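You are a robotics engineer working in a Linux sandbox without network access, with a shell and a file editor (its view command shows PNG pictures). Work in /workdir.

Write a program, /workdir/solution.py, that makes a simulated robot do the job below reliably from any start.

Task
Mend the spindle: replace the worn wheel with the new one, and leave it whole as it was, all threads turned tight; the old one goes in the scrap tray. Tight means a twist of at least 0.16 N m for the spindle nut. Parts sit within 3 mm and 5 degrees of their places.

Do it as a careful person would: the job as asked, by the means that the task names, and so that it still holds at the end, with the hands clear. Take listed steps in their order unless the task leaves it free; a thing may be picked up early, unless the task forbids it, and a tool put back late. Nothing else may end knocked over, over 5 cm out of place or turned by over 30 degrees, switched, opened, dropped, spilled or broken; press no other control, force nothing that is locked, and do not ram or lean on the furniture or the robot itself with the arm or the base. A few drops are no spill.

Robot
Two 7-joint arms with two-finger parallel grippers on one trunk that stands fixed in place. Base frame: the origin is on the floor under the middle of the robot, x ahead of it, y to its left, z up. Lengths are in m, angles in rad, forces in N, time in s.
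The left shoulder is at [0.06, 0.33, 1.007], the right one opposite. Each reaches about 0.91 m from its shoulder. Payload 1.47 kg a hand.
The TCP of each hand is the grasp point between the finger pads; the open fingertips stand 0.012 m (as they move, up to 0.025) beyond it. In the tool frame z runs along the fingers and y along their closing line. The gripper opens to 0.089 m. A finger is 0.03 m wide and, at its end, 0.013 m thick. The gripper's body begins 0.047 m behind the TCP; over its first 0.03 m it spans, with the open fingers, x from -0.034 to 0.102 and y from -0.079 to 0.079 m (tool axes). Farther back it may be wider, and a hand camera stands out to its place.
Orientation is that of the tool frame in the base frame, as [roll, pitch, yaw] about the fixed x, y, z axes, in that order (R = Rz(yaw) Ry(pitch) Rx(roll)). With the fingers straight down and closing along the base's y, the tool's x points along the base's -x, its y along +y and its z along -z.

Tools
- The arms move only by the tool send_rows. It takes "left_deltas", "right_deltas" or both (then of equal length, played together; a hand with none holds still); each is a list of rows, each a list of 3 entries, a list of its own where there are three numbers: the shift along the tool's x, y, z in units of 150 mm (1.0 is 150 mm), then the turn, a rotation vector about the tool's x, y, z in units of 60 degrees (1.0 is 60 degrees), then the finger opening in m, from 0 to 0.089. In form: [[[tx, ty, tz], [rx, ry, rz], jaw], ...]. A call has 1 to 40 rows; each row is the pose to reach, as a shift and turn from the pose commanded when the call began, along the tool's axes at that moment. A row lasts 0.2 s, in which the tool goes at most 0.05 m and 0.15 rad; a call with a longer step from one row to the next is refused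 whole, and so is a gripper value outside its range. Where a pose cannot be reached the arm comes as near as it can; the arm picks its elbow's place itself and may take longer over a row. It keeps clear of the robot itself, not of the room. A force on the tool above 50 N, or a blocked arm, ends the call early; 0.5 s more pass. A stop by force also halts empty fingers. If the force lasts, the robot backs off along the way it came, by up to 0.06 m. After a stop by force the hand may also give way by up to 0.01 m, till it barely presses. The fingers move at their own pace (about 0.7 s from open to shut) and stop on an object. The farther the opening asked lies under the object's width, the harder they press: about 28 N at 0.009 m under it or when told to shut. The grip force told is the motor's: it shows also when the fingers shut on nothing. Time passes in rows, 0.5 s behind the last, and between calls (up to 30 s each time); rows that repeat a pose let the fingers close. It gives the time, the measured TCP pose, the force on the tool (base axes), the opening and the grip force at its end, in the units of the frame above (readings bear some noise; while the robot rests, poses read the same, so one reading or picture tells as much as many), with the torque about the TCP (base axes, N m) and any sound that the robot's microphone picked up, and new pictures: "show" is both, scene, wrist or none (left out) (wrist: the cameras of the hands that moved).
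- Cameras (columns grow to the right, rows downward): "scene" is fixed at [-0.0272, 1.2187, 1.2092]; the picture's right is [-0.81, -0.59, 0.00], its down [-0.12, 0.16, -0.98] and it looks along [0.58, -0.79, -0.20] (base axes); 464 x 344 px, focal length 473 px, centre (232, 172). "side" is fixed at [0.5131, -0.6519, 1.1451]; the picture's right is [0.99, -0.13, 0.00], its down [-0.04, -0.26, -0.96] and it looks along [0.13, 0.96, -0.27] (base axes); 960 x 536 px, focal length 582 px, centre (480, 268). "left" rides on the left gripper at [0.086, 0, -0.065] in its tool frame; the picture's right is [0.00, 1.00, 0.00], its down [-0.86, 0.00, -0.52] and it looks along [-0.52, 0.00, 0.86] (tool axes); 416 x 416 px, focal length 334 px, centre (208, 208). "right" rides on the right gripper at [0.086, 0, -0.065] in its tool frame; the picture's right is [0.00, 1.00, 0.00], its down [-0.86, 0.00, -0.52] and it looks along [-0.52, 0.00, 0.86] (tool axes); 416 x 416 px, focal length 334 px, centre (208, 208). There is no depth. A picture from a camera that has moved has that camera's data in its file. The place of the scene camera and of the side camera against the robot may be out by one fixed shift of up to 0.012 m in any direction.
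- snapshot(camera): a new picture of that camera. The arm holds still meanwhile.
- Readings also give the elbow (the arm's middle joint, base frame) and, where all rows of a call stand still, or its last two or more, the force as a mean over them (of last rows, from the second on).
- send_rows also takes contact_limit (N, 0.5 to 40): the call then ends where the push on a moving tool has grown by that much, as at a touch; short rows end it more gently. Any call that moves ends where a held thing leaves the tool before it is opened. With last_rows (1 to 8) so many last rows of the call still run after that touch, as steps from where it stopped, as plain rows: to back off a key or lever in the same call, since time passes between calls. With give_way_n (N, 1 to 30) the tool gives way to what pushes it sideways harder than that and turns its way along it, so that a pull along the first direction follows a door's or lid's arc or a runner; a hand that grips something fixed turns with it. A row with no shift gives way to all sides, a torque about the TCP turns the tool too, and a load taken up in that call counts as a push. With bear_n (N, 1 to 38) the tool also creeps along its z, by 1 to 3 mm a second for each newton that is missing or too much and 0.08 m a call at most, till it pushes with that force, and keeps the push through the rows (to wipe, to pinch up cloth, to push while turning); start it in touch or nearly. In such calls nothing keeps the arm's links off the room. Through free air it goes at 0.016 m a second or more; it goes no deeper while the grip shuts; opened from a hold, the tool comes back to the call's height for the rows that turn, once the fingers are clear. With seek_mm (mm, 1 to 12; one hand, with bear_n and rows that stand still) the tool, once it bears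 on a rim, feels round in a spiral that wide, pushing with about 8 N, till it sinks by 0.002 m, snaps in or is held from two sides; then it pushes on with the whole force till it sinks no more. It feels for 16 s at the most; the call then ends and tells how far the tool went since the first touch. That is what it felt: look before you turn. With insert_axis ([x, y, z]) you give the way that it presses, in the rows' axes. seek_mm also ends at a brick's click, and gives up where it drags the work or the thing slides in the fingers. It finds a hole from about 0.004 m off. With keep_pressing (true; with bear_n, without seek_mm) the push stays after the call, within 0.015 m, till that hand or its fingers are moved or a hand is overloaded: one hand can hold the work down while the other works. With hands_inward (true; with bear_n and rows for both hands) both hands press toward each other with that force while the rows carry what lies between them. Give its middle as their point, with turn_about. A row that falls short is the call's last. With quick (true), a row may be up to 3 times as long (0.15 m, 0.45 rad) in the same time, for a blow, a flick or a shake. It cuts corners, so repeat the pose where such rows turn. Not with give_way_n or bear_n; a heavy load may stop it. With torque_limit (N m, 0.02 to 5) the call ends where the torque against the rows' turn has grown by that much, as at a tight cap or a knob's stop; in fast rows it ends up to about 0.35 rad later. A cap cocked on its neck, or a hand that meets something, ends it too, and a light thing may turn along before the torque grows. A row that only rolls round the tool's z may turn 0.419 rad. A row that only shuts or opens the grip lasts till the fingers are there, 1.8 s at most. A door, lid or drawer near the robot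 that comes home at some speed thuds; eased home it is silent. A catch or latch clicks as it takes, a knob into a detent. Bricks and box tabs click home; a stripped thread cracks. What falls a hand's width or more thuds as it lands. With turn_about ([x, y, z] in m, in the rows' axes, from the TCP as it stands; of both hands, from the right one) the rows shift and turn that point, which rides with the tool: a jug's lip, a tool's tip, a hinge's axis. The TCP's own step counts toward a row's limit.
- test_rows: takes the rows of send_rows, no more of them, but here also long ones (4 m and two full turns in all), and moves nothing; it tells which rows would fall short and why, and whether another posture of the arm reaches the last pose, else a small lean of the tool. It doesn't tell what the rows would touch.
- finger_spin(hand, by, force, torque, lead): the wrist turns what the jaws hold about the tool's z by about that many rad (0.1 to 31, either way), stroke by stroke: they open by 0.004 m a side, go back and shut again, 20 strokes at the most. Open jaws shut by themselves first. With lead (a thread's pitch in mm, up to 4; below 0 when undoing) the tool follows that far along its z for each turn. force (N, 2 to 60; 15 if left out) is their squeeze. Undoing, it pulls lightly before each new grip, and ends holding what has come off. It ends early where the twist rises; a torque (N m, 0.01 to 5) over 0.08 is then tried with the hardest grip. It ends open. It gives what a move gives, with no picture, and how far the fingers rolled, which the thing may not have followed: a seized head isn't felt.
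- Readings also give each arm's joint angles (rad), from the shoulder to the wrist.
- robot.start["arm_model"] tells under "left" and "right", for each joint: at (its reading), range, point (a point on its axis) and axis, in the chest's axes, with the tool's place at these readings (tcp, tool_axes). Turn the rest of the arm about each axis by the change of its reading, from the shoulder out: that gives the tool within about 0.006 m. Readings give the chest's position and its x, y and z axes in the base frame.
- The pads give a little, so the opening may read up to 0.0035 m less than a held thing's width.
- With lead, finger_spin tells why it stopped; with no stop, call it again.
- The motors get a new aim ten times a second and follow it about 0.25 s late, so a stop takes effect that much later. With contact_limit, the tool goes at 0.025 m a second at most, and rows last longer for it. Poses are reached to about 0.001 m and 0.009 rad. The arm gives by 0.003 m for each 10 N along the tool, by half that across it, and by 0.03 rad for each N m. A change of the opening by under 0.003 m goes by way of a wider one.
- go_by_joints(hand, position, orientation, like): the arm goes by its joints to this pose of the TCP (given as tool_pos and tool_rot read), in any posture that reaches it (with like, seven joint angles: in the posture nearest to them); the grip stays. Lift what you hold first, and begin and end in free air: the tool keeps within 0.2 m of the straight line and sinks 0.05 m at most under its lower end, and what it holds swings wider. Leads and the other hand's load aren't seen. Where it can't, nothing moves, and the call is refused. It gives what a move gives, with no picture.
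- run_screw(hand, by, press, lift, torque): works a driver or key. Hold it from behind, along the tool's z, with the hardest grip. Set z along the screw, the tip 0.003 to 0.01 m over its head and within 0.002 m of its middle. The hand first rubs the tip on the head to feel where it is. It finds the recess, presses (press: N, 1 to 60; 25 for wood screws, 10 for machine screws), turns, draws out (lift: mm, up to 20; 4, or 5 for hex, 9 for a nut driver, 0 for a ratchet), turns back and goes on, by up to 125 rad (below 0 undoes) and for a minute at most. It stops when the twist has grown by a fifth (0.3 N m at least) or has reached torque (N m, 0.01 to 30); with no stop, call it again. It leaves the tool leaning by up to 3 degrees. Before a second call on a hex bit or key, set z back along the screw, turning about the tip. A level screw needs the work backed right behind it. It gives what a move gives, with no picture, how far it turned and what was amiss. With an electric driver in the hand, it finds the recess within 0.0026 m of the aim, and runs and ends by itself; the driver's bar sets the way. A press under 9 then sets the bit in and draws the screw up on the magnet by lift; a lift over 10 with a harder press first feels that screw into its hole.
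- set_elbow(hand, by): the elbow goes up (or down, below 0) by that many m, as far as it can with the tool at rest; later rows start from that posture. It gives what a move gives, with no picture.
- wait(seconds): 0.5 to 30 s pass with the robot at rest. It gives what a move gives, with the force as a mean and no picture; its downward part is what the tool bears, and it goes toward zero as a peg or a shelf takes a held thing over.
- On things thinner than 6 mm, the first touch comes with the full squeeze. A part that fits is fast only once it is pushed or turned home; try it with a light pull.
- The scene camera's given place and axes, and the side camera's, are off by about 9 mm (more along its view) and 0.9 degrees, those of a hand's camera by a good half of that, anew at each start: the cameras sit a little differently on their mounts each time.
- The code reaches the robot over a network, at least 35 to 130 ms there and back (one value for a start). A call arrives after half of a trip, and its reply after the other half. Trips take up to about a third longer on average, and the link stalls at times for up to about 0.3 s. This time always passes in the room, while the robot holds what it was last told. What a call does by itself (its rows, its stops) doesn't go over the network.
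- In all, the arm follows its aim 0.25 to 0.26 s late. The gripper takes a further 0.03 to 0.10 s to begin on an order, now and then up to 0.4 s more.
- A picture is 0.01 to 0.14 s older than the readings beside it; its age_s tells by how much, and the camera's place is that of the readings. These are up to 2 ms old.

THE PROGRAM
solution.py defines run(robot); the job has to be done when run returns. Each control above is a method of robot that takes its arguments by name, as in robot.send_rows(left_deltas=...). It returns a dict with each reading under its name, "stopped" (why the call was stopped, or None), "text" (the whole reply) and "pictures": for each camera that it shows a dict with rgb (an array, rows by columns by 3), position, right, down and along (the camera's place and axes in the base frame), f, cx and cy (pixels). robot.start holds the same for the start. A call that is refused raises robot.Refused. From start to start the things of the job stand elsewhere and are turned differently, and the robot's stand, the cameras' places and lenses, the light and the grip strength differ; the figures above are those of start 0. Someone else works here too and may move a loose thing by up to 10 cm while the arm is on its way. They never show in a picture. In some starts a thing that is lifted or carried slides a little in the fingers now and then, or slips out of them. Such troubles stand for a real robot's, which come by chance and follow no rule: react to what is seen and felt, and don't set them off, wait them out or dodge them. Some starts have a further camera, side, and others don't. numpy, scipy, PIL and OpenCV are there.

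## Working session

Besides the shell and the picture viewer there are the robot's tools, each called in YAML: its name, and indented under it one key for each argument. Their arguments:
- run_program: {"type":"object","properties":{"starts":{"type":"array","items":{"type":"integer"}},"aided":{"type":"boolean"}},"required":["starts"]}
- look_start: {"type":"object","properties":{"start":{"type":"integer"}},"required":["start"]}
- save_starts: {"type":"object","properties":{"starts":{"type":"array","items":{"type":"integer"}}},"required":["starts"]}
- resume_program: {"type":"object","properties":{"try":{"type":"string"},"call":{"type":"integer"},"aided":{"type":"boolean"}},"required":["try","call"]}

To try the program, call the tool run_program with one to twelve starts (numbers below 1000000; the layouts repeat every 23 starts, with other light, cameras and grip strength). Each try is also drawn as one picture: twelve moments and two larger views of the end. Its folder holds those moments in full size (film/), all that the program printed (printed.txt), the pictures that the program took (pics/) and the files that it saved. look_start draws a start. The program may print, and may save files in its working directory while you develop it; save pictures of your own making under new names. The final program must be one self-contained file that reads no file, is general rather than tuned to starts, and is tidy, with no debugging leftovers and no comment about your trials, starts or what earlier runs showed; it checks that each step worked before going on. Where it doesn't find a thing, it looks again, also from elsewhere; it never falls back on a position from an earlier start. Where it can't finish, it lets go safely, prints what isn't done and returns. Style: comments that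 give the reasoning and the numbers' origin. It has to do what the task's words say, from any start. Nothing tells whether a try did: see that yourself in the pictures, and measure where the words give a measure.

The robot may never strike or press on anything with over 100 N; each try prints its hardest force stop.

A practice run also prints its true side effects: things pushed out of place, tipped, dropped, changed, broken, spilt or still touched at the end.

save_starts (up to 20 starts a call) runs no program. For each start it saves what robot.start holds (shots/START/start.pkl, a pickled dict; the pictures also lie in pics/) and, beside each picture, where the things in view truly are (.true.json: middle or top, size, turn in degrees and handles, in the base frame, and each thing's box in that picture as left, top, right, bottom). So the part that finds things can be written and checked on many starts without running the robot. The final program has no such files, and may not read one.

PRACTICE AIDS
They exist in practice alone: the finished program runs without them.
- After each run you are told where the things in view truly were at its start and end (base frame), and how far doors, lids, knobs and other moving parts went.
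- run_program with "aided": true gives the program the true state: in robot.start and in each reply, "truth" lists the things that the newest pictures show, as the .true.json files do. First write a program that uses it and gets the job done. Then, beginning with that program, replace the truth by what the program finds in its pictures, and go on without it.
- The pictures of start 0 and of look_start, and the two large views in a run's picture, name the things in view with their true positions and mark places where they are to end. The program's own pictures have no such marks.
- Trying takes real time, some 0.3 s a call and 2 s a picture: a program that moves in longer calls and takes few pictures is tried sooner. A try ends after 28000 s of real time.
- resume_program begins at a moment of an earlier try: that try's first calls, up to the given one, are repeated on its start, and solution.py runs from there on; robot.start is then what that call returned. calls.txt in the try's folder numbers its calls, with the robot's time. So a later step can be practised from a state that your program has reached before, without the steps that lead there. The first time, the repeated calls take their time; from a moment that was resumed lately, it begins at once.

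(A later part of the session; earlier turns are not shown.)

run_program:
  starts: [371898,884254,375618,121683,43933,865157]
  aided: true

```text
start 371898: the program ran to its end; ended at 76 s after 52 calls; force stops 0; side effects: none; picture: runs/036_start371898/film.png
truly, at the start (base frame, m): backing flange middle [0.705, 0.2, 0.82], turned -90.0 degrees; sanding drum middle [0.705, 0.2, 0.834], turned -90.0 degrees; spacer middle [0.705, 0.2, 0.849], turned -90.0 degrees; new wheel middle [0.581, 0.342, 0.748], turned 21.0 degrees; clamp flange middle [0.705, 0.2, 0.876], turned -90.0 degrees; spindle nut middle [0.705, 0.2, 0.892], turned -90.0 degrees; dust hood middle [0.718, 0.2, 0.909], turned -90.0 degrees; worn wheel middle [0.705, 0.2, 0.863], turned -90.0 degrees; scrap top [0.645, -0.1, 0.744], turned -90.0 degrees
truly, at the end (base frame, m): backing flange middle [0.705, 0.2, 0.82], turned -90.0 degrees; sanding drum middle [0.705, 0.2, 0.834], turned -90.0 degrees; spacer middle [0.705, 0.2, 0.849], turned -90.0 degrees; new wheel middle [0.581, 0.342, 0.748], turned 21.0 degrees; clamp flange middle [0.705, 0.2, 0.876], turned -90.0 degrees; spindle nut middle [0.705, 0.2, 0.892], turned -90.0 degrees; dust hood middle [0.718, 0.2, 0.909], turned -90.0 degrees; worn wheel middle [0.705, 0.2, 0.863], turned -90.0 degrees; scrap top [0.645, -0.1, 0.744], turned -90.0 degrees
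cameras ['scene', 'right', 'left']
spindle [705.1 199.9 739.3] 0.1 wheel [580. 342. 747.]

start 884254: the program ran to its end; ended at 54 s after 39 calls; force stops 0; side effects: none; picture: runs/036_start884254/film.png
truly, at the start (base frame, m): backing flange middle [0.705, 0.2, 0.82], turned -90.0 degrees; sanding drum middle [0.705, 0.2, 0.834], turned -90.0 degrees; spacer middle [0.705, 0.2, 0.849], turned -90.0 degrees; new wheel middle [0.597, 0.427, 0.748], turned 162.0 degrees; clamp flange middle [0.705, 0.2, 0.876], turned -90.0 degrees; spindle nut middle [0.705, 0.2, 0.892], turned -90.0 degrees; dust hood middle [0.718, 0.2, 0.909], turned -90.0 degrees; worn wheel middle [0.705, 0.2, 0.863], turned -90.0 degrees; scrap top [0.645, -0.1, 0.744], turned -90.0 degrees
truly, at the end (base frame, m): backing flange middle [0.705, 0.2, 0.82], turned -90.0 degrees; sanding drum middle [0.705, 0.2, 0.834], turned -90.0 degrees; spacer middle [0.705, 0.2, 0.849], turned -90.0 degrees; new wheel middle [0.597, 0.427, 0.748], turned 162.0 degrees; clamp flange middle [0.705, 0.2, 0.876], turned -90.0 degrees; spindle nut middle [0.705, 0.2, 0.892], turned -90.0 degrees; dust hood middle [0.718, 0.2, 0.909], turned -90.0 degrees; worn wheel middle [0.705, 0.2, 0.863], turned -90.0 degrees; scrap top [0.645, -0.1, 0.744], turned -90.0 degrees
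cameras ['scene', 'right', 'left']
spindle [705.  200.1 740.1] 0.0 wheel [596. 428. 748.]

start 375618: the program ran to its end; ended at 52 s after 36 calls; force stops 0; side effects: none; picture: runs/036_start375618/film.png
truly, at the start (base frame, m): backing flange middle [0.711, -0.286, 0.82], turned -135.0 degrees; sanding drum middle [0.711, -0.286, 0.834], turned -135.0 degrees; spacer middle [0.711, -0.286, 0.849], turned -135.0 degrees; new wheel middle [0.863, -0.062, 0.748], turned 102.0 degrees; clamp flange middle [0.711, -0.286, 0.876], turned -135.0 degrees; spindle nut middle [0.711, -0.286, 0.892], turned -135.0 degrees; dust hood middle [0.72, -0.295, 0.909], turned -135.0 degrees; worn wheel middle [0.711, -0.286, 0.863], turned -135.0 degrees; scrap top [0.456, -0.456, 0.744], turned -135.0 degrees; scrap tray middle [0.456, -0.456, 0.755], turned -135.0 degrees
truly, at the end (base frame, m): backing flange middle [0.711, -0.286, 0.82], turned -135.0 degrees; sanding drum middle [0.711, -0.286, 0.834], turned -135.0 degrees; spacer middle [0.711, -0.286, 0.849], turned -135.0 degrees; new wheel middle [0.863, -0.062, 0.748], turned 102.0 degrees; clamp flange middle [0.711, -0.286, 0.876], turned -135.0 degrees; spindle nut middle [0.711, -0.286, 0.892], turned -135.0 degrees; dust hood middle [0.72, -0.295, 0.909], turned -135.0 degrees; worn wheel middle [0.711, -0.286, 0.863], turned -135.0 degrees; scrap top [0.456, -0.456, 0.744], turned -135.0 degrees
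cameras ['scene', 'right', 'left']
spindle [ 710.8 -286.3  739.9] -44.9 wheel [863. -61. 748.]

start 121683: the program ran to its end; ended at 52 s after 36 calls; force stops 0; side effects: none; picture: runs/036_start121683/film.png
truly, at the start (base frame, m): backing flange middle [0.711, -0.286, 0.82], turned -135.0 degrees; sanding drum middle [0.711, -0.286, 0.834], turned -135.0 degrees; new wheel middle [0.882, -0.285, 0.748], turned -138.0 degrees; clamp flange middle [0.711, -0.286, 0.876], turned -135.0 degrees; spindle nut middle [0.711, -0.286, 0.892], turned -135.0 degrees; dust hood middle [0.72, -0.295, 0.909], turned -135.0 degrees; worn wheel middle [0.711, -0.286, 0.863], turned -135.0 degrees; scrap top [0.456, -0.456, 0.744], turned -135.0 degrees
truly, at the end (base frame, m): backing flange middle [0.711, -0.286, 0.82], turned -135.0 degrees; sanding drum middle [0.711, -0.286, 0.834], turned -135.0 degrees; new wheel middle [0.882, -0.285, 0.748], turned -138.0 degrees; clamp flange middle [0.711, -0.286, 0.876], turned -135.0 degrees; spindle nut middle [0.711, -0.286, 0.892], turned -135.0 degrees; dust hood middle [0.72, -0.295, 0.909], turned -135.0 degrees; worn wheel middle [0.711, -0.286, 0.863], turned -135.0 degrees; scrap top [0.456, -0.456, 0.744], turned -135.0 degrees
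cameras ['right', 'left']
spindle [ 710.9 -286.4  740.3] -44.8 wheel [ 883. -284.  748.]

start 43933: the program ran to its end; ended at 55 s after 39 calls; force stops 0; side effects: none; picture: runs/036_start43933/film.png
truly, at the start (base frame, m): backing flange middle [0.705, 0.25, 0.82], turned -90.0 degrees; sanding drum middle [0.705, 0.25, 0.834], turned -90.0 degrees; spacer middle [0.705, 0.25, 0.849], turned -90.0 degrees; new wheel middle [0.629, 0.395, 0.748], turned 121.0 degrees; clamp flange middle [0.705, 0.25, 0.876], turned -90.0 degrees; spindle nut middle [0.705, 0.25, 0.892], turned -90.0 degrees; dust hood middle [0.718, 0.25, 0.909], turned -90.0 degrees; worn wheel middle [0.705, 0.25, 0.863], turned -90.0 degrees; scrap top [0.645, -0.05, 0.744], turned -90.0 degrees
truly, at the end (base frame, m): backing flange middle [0.705, 0.25, 0.82], turned -90.0 degrees; sanding drum middle [0.705, 0.25, 0.834], turned -90.0 degrees; spacer middle [0.705, 0.25, 0.849], turned -90.0 degrees; new wheel middle [0.629, 0.395, 0.748], turned 121.0 degrees; clamp flange middle [0.705, 0.25, 0.876], turned -90.0 degrees; spindle nut middle [0.705, 0.25, 0.892], turned -90.0 degrees; dust hood middle [0.718, 0.25, 0.909], turned -90.0 degrees; worn wheel middle [0.705, 0.25, 0.863], turned -90.0 degrees; scrap top [0.645, -0.05, 0.744], turned -90.0 degrees
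cameras ['scene', 'right', 'left']
spindle [704.8 250.  739.8] 0.0 wheel [628. 397. 748.]

start 865157: the program ran to its end; ended at 51 s after 39 calls; force stops 0; side effects: none; picture: runs/036_start865157/film.png
truly, at the start (base frame, m): backing flange middle [0.705, 0.25, 0.82], turned -90.0 degrees; sanding drum middle [0.705, 0.25, 0.834], turned -90.0 degrees; spacer middle [0.705, 0.25, 0.849], turned -90.0 degrees; new wheel middle [0.698, 0.395, 0.748], turned -24.0 degrees; clamp flange middle [0.705, 0.25, 0.876], turned -90.0 degrees; spindle nut middle [0.705, 0.25, 0.892], turned -90.0 degrees; dust hood middle [0.718, 0.25, 0.909], turned -90.0 degrees; worn wheel middle [0.705, 0.25, 0.863], turned -90.0 degrees; scrap top [0.645, -0.05, 0.744], turned -90.0 degrees
truly, at the end (base frame, m): backing flange middle [0.705, 0.25, 0.82], turned -90.0 degrees; sanding drum middle [0.705, 0.25, 0.834], turned -90.0 degrees; spacer middle [0.705, 0.25, 0.849], turned -90.0 degrees; new wheel middle [0.698, 0.395, 0.748], turned -24.0 degrees; clamp flange middle [0.705, 0.25, 0.876], turned -90.0 degrees; spindle nut middle [0.705, 0.25, 0.892], turned -90.0 degrees; dust hood middle [0.718, 0.25, 0.909], turned -90.0 degrees; worn wheel middle [0.705, 0.25, 0.863], turned -90.0 degrees; scrap top [0.645, -0.05, 0.744], turned -90.0 degrees
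cameras ['scene', 'right', 'left']
spindle [705.  250.1 740. ] 0.0 wheel [698. 397. 748.]
```

```bash
cd /workdir && cat dev/build.sh && bash dev/build.sh final && wc -l solution.py && python3 -c "import ast;ast.parse(open('solution.py').read())" && grep -n -i -E "truth|open\(|debug|dbg|trial|log\b" solution.py | head -20
```

```text
cd /workdir
cat src/a_head.py src/b_things.py src/c_vision.py src/d_arm.py src/e_job.py > dev/m.py
if [ "$1" = final ]; then cp dev/m.py solution.py; else cat dev/m.py dev/dbg.py > solution.py; fi
python3 -c "import ast;ast.parse(open('/workdir/solution.py').read())" && wc -l solution.py
1780 solution.py
1780 solution.py
```

run_program:
  starts: [574161,819848,153930,865344,376066,20004,326917,615453,421518,274687,587258,240792]

```text
start 574161: the program ran to its end; ended at 682 s after 268 calls; force stops 0; side effects: none; picture: runs/037_start574161/film.png
truly, at the start (base frame, m): backing flange middle [0.705, 0.25, 0.82], turned -90.0 degrees; sanding drum middle [0.705, 0.25, 0.834], turned -90.0 degrees; spacer middle [0.705, 0.25, 0.849], turned -90.0 degrees; new wheel middle [0.698, 0.395, 0.748], turned -24.0 degrees; clamp flange middle [0.705, 0.25, 0.876], turned -90.0 degrees; spindle nut middle [0.705, 0.25, 0.892], turned -90.0 degrees; dust hood middle [0.718, 0.25, 0.909], turned -90.0 degrees; worn wheel middle [0.705, 0.25, 0.863], turned -90.0 degrees; scrap top [0.645, -0.05, 0.744], turned -90.0 degrees
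truly, at the end (base frame, m): backing flange middle [0.705, 0.25, 0.82], turned -90.0 degrees; sanding drum middle [0.705, 0.25, 0.834], turned -90.0 degrees; spacer middle [0.705, 0.25, 0.849], turned -90.0 degrees; new wheel middle [0.705, 0.25, 0.863], turned -53.0 degrees; clamp flange middle [0.705, 0.25, 0.876], turned -80.0 degrees; spindle nut middle [0.705, 0.25, 0.892], turned -89.0 degrees; dust hood middle [0.718, 0.25, 0.909], turned -90.0 degrees; worn wheel middle [0.645, -0.051, 0.752], turned -89.0 degrees; scrap top [0.645, -0.05, 0.744], turned -90.0 degrees

start 819848: the program ran to its end; ended at 736 s after 275 calls; force stops 0; side effects: none; picture: runs/037_start819848/film.png
truly, at the start (base frame, m): backing flange middle [0.711, -0.286, 0.82], turned -135.0 degrees; sanding drum middle [0.711, -0.286, 0.834], turned -135.0 degrees; spacer middle [0.711, -0.286, 0.849], turned -135.0 degrees; new wheel middle [0.882, -0.285, 0.748], turned -138.0 degrees; clamp flange middle [0.711, -0.286, 0.876], turned -135.0 degrees; spindle nut middle [0.711, -0.286, 0.892], turned -135.0 degrees; dust hood middle [0.72, -0.295, 0.909], turned -135.0 degrees; worn wheel middle [0.711, -0.286, 0.863], turned -135.0 degrees; scrap top [0.456, -0.456, 0.744], turned -135.0 degrees
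truly, at the end (base frame, m): backing flange middle [0.711, -0.286, 0.82], turned -135.0 degrees; sanding drum middle [0.711, -0.286, 0.834], turned -135.0 degrees; spacer middle [0.711, -0.286, 0.849], turned -135.0 degrees; new wheel middle [0.711, -0.286, 0.863], turned -148.0 degrees; clamp flange middle [0.711, -0.287, 0.876], turned -135.0 degrees; spindle nut middle [0.711, -0.286, 0.892], turned -132.0 degrees; dust hood middle [0.72, -0.295, 0.909], turned -135.0 degrees; worn wheel middle [0.455, -0.454, 0.752], turned -134.0 degrees; scrap top [0.456, -0.456, 0.744], turned -135.0 degrees

start 153930: the program ran to its end; ended at 681 s after 270 calls; force stops 0; side effects: none; picture: runs/037_start153930/film.png
truly, at the start (base frame, m): backing flange middle [0.705, 0.2, 0.82], turned -90.0 degrees; sanding drum middle [0.705, 0.2, 0.834], turned -90.0 degrees; spacer middle [0.705, 0.2, 0.849], turned -90.0 degrees; new wheel middle [0.671, 0.435, 0.748], turned -62.0 degrees; clamp flange middle [0.705, 0.2, 0.876], turned -90.0 degrees; spindle nut middle [0.705, 0.2, 0.892], turned -90.0 degrees; dust hood middle [0.718, 0.2, 0.909], turned -90.0 degrees; worn wheel middle [0.705, 0.2, 0.863], turned -90.0 degrees; scrap top [0.645, -0.1, 0.744], turned -90.0 degrees
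truly, at the end (base frame, m): backing flange middle [0.705, 0.2, 0.82], turned -90.0 degrees; sanding drum middle [0.705, 0.2, 0.834], turned -90.0 degrees; spacer middle [0.705, 0.2, 0.849], turned -90.0 degrees; new wheel middle [0.705, 0.2, 0.863], turned -59.0 degrees; clamp flange middle [0.705, 0.2, 0.876], turned -91.0 degrees; spindle nut middle [0.705, 0.2, 0.892], turned -99.0 degrees; dust hood middle [0.718, 0.2, 0.909], turned -90.0 degrees; worn wheel middle [0.646, -0.101, 0.752], turned -93.0 degrees; scrap top [0.645, -0.1, 0.744], turned -90.0 degrees

start 865344: the program ran to its end; ended at 761 s after 316 calls; force stops 0; side effects: none; picture: runs/037_start865344/film.png
truly, at the start (base frame, m): backing flange middle [0.705, 0.2, 0.82], turned -90.0 degrees; sanding drum middle [0.705, 0.2, 0.834], turned -90.0 degrees; spacer middle [0.705, 0.2, 0.849], turned -90.0 degrees; new wheel middle [0.774, 0.328, 0.748], turned 131.0 degrees; clamp flange middle [0.705, 0.2, 0.876], turned -90.0 degrees; spindle nut middle [0.705, 0.2, 0.892], turned -90.0 degrees; dust hood middle [0.718, 0.2, 0.909], turned -90.0 degrees; worn wheel middle [0.705, 0.2, 0.863], turned -90.0 degrees; scrap top [0.645, -0.1, 0.744], turned -90.0 degrees
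truly, at the end (base frame, m): backing flange middle [0.705, 0.2, 0.82], turned -90.0 degrees; sanding drum middle [0.705, 0.2, 0.834], turned -90.0 degrees; spacer middle [0.705, 0.2, 0.849], turned -90.0 degrees; new wheel middle [0.705, 0.2, 0.863], turned -178.0 degrees; clamp flange middle [0.705, 0.2, 0.876], turned -123.0 degrees; spindle nut middle [0.705, 0.2, 0.892], turned 46.0 degrees; dust hood middle [0.718, 0.2, 0.909], turned -89.0 degrees; worn wheel middle [0.648, -0.1, 0.752], turned -92.0 degrees; scrap top [0.645, -0.1, 0.744], turned -90.0 degrees
Trying again: the dust hood slipped out of the fingers.
Trying again: the spindle nut slipped out of the fingers.
Setting it down for a new grip: the grip on the spindle nut does not serve where it is to go.

start 376066: the program ran to its end; ended at 695 s after 271 calls; force stops 0; side effects: none; picture: runs/037_start376066/film.png
truly, at the start (base frame, m): backing flange middle [0.705, 0.2, 0.82], turned -90.0 degrees; sanding drum middle [0.705, 0.2, 0.834], turned -90.0 degrees; spacer middle [0.705, 0.2, 0.849], turned -90.0 degrees; new wheel middle [0.683, 0.343, 0.748], turned 145.0 degrees; clamp flange middle [0.705, 0.2, 0.876], turned -90.0 degrees; spindle nut middle [0.705, 0.2, 0.892], turned -90.0 degrees; dust hood middle [0.718, 0.2, 0.909], turned -90.0 degrees; worn wheel middle [0.705, 0.2, 0.863], turned -90.0 degrees; scrap top [0.645, -0.1, 0.744], turned -90.0 degrees
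truly, at the end (base frame, m): backing flange middle [0.705, 0.2, 0.82], turned -90.0 degrees; sanding drum middle [0.705, 0.2, 0.834], turned -90.0 degrees; spacer middle [0.705, 0.2, 0.849], turned -90.0 degrees; new wheel middle [0.705, 0.2, 0.863], turned -179.0 degrees; clamp flange middle [0.705, 0.2, 0.876], turned -92.0 degrees; spindle nut middle [0.705, 0.2, 0.892], turned -87.0 degrees; dust hood middle [0.718, 0.2, 0.909], turned -90.0 degrees; worn wheel middle [0.646, -0.102, 0.752], turned -134.0 degrees; scrap top [0.645, -0.1, 0.744], turned -90.0 degrees

start 20004: the program ran to its end; ended at 708 s after 267 calls; force stops 0; side effects: none; picture: runs/037_start20004/film.png
truly, at the start (base frame, m): backing flange middle [0.705, 0.2, 0.82], turned -90.0 degrees; sanding drum middle [0.705, 0.2, 0.834], turned -90.0 degrees; spacer middle [0.705, 0.2, 0.849], turned -90.0 degrees; new wheel middle [0.612, 0.408, 0.748], turned 44.0 degrees; clamp flange middle [0.705, 0.2, 0.876], turned -90.0 degrees; spindle nut middle [0.705, 0.2, 0.892], turned -90.0 degrees; dust hood middle [0.718, 0.2, 0.909], turned -90.0 degrees; worn wheel middle [0.705, 0.2, 0.863], turned -90.0 degrees; scrap top [0.645, -0.1, 0.744], turned -90.0 degrees
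truly, at the end (base frame, m): backing flange middle [0.705, 0.2, 0.82], turned -90.0 degrees; sanding drum middle [0.705, 0.2, 0.834], turned -90.0 degrees; spacer middle [0.705, 0.2, 0.849], turned -90.0 degrees; new wheel middle [0.705, 0.2, 0.863], turned 46.0 degrees; clamp flange middle [0.705, 0.2, 0.876], turned -92.0 degrees; spindle nut middle [0.705, 0.2, 0.892], turned -87.0 degrees; dust hood middle [0.718, 0.2, 0.909], turned -89.0 degrees; worn wheel middle [0.646, -0.101, 0.752], turned -136.0 degrees; scrap top [0.645, -0.1, 0.744], turned -90.0 degrees

start 326917: the program ran to its end; ended at 693 s after 269 calls; force stops 0; side effects: none; picture: runs/037_start326917/film.png
truly, at the start (base frame, m): backing flange middle [0.705, 0.2, 0.82], turned -90.0 degrees; sanding drum middle [0.705, 0.2, 0.834], turned -90.0 degrees; spacer middle [0.705, 0.2, 0.849], turned -90.0 degrees; new wheel middle [0.732, 0.376, 0.748], turned 71.0 degrees; clamp flange middle [0.705, 0.2, 0.876], turned -90.0 degrees; spindle nut middle [0.705, 0.2, 0.892], turned -90.0 degrees; dust hood middle [0.718, 0.2, 0.909], turned -90.0 degrees; worn wheel middle [0.705, 0.2, 0.863], turned -90.0 degrees; scrap top [0.645, -0.1, 0.744], turned -90.0 degrees
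truly, at the end (base frame, m): backing flange middle [0.705, 0.2, 0.82], turned -90.0 degrees; sanding drum middle [0.705, 0.2, 0.834], turned -89.0 degrees; spacer middle [0.705, 0.2, 0.849], turned -89.0 degrees; new wheel middle [0.705, 0.2, 0.863], turned 73.0 degrees; clamp flange middle [0.705, 0.2, 0.876], turned -90.0 degrees; spindle nut middle [0.705, 0.2, 0.892], turned -88.0 degrees; dust hood middle [0.718, 0.2, 0.909], turned -90.0 degrees; worn wheel middle [0.647, -0.1, 0.752], turned -91.0 degrees; scrap top [0.645, -0.1, 0.744], turned -90.0 degrees

start 615453: the program ran to its end; ended at 689 s after 269 calls; force stops 0; side effects: none; picture: runs/037_start615453/film.png
truly, at the start (base frame, m): backing flange middle [0.705, 0.2, 0.82], turned -90.0 degrees; sanding drum middle [0.705, 0.2, 0.834], turned -90.0 degrees; spacer middle [0.705, 0.2, 0.849], turned -90.0 degrees; new wheel middle [0.597, 0.427, 0.748], turned 162.0 degrees; clamp flange middle [0.705, 0.2, 0.876], turned -90.0 degrees; spindle nut middle [0.705, 0.2, 0.892], turned -90.0 degrees; dust hood middle [0.718, 0.2, 0.909], turned -90.0 degrees; worn wheel middle [0.705, 0.2, 0.863], turned -90.0 degrees; scrap top [0.645, -0.1, 0.744], turned -90.0 degrees
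truly, at the end (base frame, m): backing flange middle [0.705, 0.2, 0.82], turned -90.0 degrees; sanding drum middle [0.705, 0.2, 0.834], turned -90.0 degrees; spacer middle [0.705, 0.2, 0.849], turned -90.0 degrees; new wheel middle [0.705, 0.2, 0.863], turned 160.0 degrees; clamp flange middle [0.705, 0.2, 0.876], turned -89.0 degrees; spindle nut middle [0.705, 0.2, 0.892], turned -90.0 degrees; dust hood middle [0.718, 0.2, 0.909], turned -90.0 degrees; worn wheel middle [0.645, -0.101, 0.752], turned -132.0 degrees; scrap top [0.646, -0.101, 0.744], turned -90.0 degrees

start 421518: the program ran to its end; ended at 683 s after 268 calls; force stops 0; side effects: none; picture: runs/037_start421518/film.png
truly, at the start (base frame, m): backing flange middle [0.705, 0.2, 0.82], turned -90.0 degrees; sanding drum middle [0.705, 0.2, 0.834], turned -90.0 degrees; spacer middle [0.705, 0.2, 0.849], turned -90.0 degrees; new wheel middle [0.657, 0.435, 0.748], turned -27.0 degrees; clamp flange middle [0.705, 0.2, 0.876], turned -90.0 degrees; spindle nut middle [0.705, 0.2, 0.892], turned -90.0 degrees; dust hood middle [0.718, 0.2, 0.909], turned -90.0 degrees; worn wheel middle [0.705, 0.2, 0.863], turned -90.0 degrees; scrap top [0.645, -0.1, 0.744], turned -90.0 degrees
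truly, at the end (base frame, m): backing flange middle [0.705, 0.2, 0.82], turned -90.0 degrees; sanding drum middle [0.705, 0.2, 0.834], turned -90.0 degrees; spacer middle [0.705, 0.2, 0.849], turned -90.0 degrees; new wheel middle [0.705, 0.2, 0.863], turned -30.0 degrees; clamp flange middle [0.705, 0.2, 0.876], turned -90.0 degrees; spindle nut middle [0.705, 0.2, 0.892], turned -89.0 degrees; dust hood middle [0.718, 0.2, 0.909], turned -90.0 degrees; worn wheel middle [0.646, -0.1, 0.752], turned -93.0 degrees; scrap top [0.645, -0.1, 0.744], turned -90.0 degrees

start 274687: the program ran to its end; ended at 679 s after 270 calls; force stops 0; side effects: none; picture: runs/037_start274687/film.png
truly, at the start (base frame, m): backing flange middle [0.705, 0.2, 0.82], turned -90.0 degrees; sanding drum middle [0.705, 0.2, 0.834], turned -90.0 degrees; spacer middle [0.705, 0.2, 0.849], turned -90.0 degrees; new wheel middle [0.57, 0.269, 0.748], turned -81.0 degrees; clamp flange middle [0.705, 0.2, 0.876], turned -90.0 degrees; spindle nut middle [0.705, 0.2, 0.892], turned -90.0 degrees; dust hood middle [0.718, 0.2, 0.909], turned -90.0 degrees; worn wheel middle [0.705, 0.2, 0.863], turned -90.0 degrees; scrap top [0.645, -0.1, 0.744], turned -90.0 degrees
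truly, at the end (base frame, m): backing flange middle [0.705, 0.2, 0.82], turned -90.0 degrees; sanding drum middle [0.705, 0.2, 0.834], turned -90.0 degrees; spacer middle [0.705, 0.2, 0.849], turned -90.0 degrees; new wheel middle [0.705, 0.2, 0.863], turned -81.0 degrees; clamp flange middle [0.705, 0.2, 0.876], turned -99.0 degrees; spindle nut middle [0.705, 0.2, 0.892], turned -98.0 degrees; dust hood middle [0.718, 0.2, 0.909], turned -90.0 degrees; worn wheel middle [0.646, -0.1, 0.752], turned -92.0 degrees; scrap top [0.645, -0.1, 0.744], turned -90.0 degrees

start 587258: the program ran to its end; ended at 721 s after 287 calls; force stops 0; side effects: none; picture: runs/037_start587258/film.png
truly, at the start (base frame, m): backing flange middle [0.705, 0.25, 0.82], turned -90.0 degrees; sanding drum middle [0.705, 0.25, 0.834], turned -90.0 degrees; spacer middle [0.705, 0.25, 0.849], turned -90.0 degrees; new wheel middle [0.657, 0.113, 0.748], turned -159.0 degrees; clamp flange middle [0.705, 0.25, 0.876], turned -90.0 degrees; spindle nut middle [0.705, 0.25, 0.892], turned -90.0 degrees; dust hood middle [0.718, 0.25, 0.909], turned -90.0 degrees; worn wheel middle [0.705, 0.25, 0.863], turned -90.0 degrees; scrap top [0.645, -0.05, 0.744], turned -90.0 degrees
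truly, at the end (base frame, m): backing flange middle [0.705, 0.25, 0.82], turned -90.0 degrees; sanding drum middle [0.705, 0.25, 0.834], turned -90.0 degrees; spacer middle [0.705, 0.25, 0.849], turned -90.0 degrees; new wheel middle [0.705, 0.25, 0.863], turned 162.0 degrees; clamp flange middle [0.705, 0.25, 0.876], turned 167.0 degrees; spindle nut middle [0.705, 0.25, 0.892], turned -91.0 degrees; dust hood middle [0.718, 0.25, 0.909], turned -89.0 degrees; worn wheel middle [0.643, -0.051, 0.752], turned -132.0 degrees; scrap top [0.645, -0.05, 0.744], turned -90.0 degrees
Trying again: the fingers did not shut across the clamp flange.

start 240792: the program ran to its end; ended at 840 s after 341 calls; force stops 0; side effects: none; picture: runs/037_start240792/film.png
truly, at the start (base frame, m): backing flange middle [0.711, -0.286, 0.82], turned -135.0 degrees; sanding drum middle [0.711, -0.286, 0.834], turned -135.0 degrees; spacer middle [0.711, -0.286, 0.849], turned -135.0 degrees; new wheel middle [0.863, -0.062, 0.748], turned 102.0 degrees; clamp flange middle [0.711, -0.286, 0.876], turned -135.0 degrees; spindle nut middle [0.711, -0.286, 0.892], turned -135.0 degrees; dust hood middle [0.72, -0.295, 0.909], turned -135.0 degrees; worn wheel middle [0.711, -0.286, 0.863], turned -135.0 degrees; scrap top [0.456, -0.456, 0.744], turned -135.0 degrees
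truly, at the end (base frame, m): backing flange middle [0.711, -0.286, 0.82], turned -135.0 degrees; sanding drum middle [0.711, -0.286, 0.834], turned -135.0 degrees; spacer middle [0.711, -0.286, 0.849], turned -135.0 degrees; new wheel middle [0.71, -0.286, 0.863], turned 40.0 degrees; clamp flange middle [0.711, -0.286, 0.876], turned -136.0 degrees; spindle nut middle [0.711, -0.286, 0.892], turned 170.0 degrees; dust hood middle [0.72, -0.295, 0.909], turned -135.0 degrees; worn wheel middle [0.457, -0.456, 0.752], turned -136.0 degrees; scrap top [0.456, -0.455, 0.744], turned -135.0 degrees
Trying again: the spindle nut slipped out of the fingers.
Trying again: the new wheel has slid in the fingers.
Setting it down for a new grip: the grip on the spindle nut does not serve where it is to go.
Trying again: the dust hood slipped out of the fingers.
```

View /workdir/runs/037_start865344/film.png

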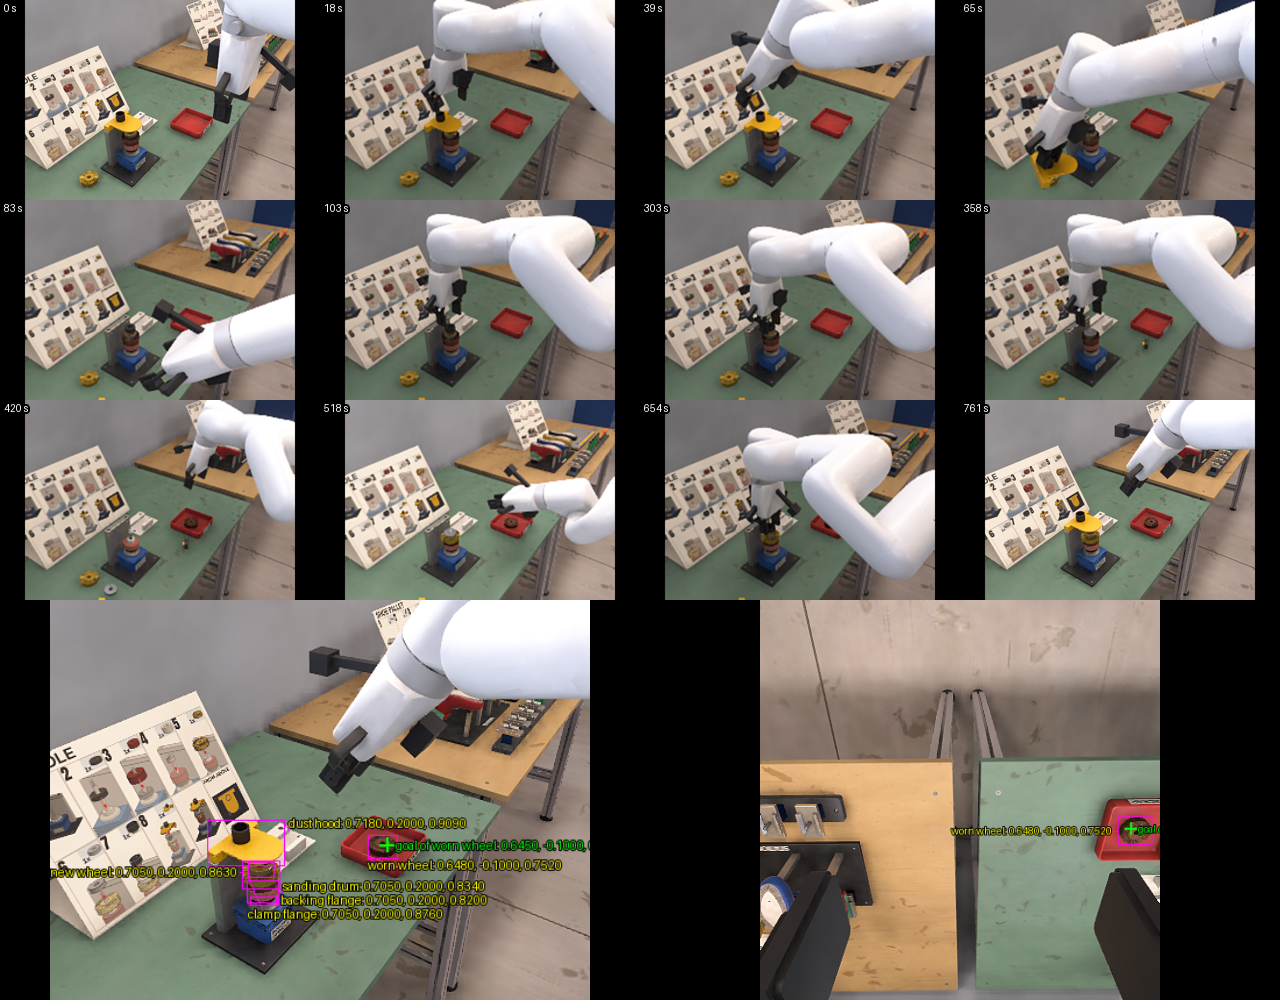

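```bash
cd /workdir && for d in runs/037_*; do echo "== $d"; cat $d/printed.txt | head -20; grep -i -E "finger_spin" $d/calls.txt | tail -3 | cut -c1-260; done
```

```text
== runs/037_start153930
222 517.8 s finger_spin
227 568.0 s finger_spin
232 625.4 s finger_spin
== runs/037_start20004
219 542.5 s finger_spin
224 593.6 s finger_spin
229 651.7 s finger_spin
== runs/037_start240792
Trying again: the spindle nut slipped out of the fingers.
Trying again: the new wheel has slid in the fingers.
Setting it down for a new grip: the grip on the spindle nut does not serve where it is to go.
Trying again: the dust hood slipped out of the fingers.
263 671.2 s finger_spin
268 727.1 s finger_spin
273 745.1 s finger_spin
== runs/037_start274687
222 520.9 s finger_spin
227 570.3 s finger_spin
232 626.6 s finger_spin
== runs/037_start326917
221 529.1 s finger_spin
226 579.6 s finger_spin
231 637.5 s finger_spin
== runs/037_start376066
223 531.5 s finger_spin
228 582.0 s finger_spin
233 640.4 s finger_spin
== runs/037_start421518
221 522.8 s finger_spin
226 572.8 s finger_spin
231 630.1 s finger_spin
== runs/037_start574161
220 516.3 s finger_spin
225 575.9 s finger_spin
230 629.2 s finger_spin
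== runs/037_start587258
Trying again: the fingers did not shut across the clamp flange.
239 557.2 s finger_spin
244 616.6 s finger_spin
249 669.2 s finger_spin
== runs/037_start615453
221 526.3 s finger_spin
226 576.6 s finger_spin
231 634.8 s finger_spin
== runs/037_start819848
228 559.0 s finger_spin
233 615.2 s finger_spin
238 678.1 s finger_spin
== runs/037_start865344
Trying again: the dust hood slipped out of the fingers.
Trying again: the spindle nut slipped out of the fingers.
Setting it down for a new grip: the grip on the spindle nut does not serve where it is to go.
269 602.2 s finger_spin
274 653.9 s finger_spin
279 710.8 s finger_spin
```

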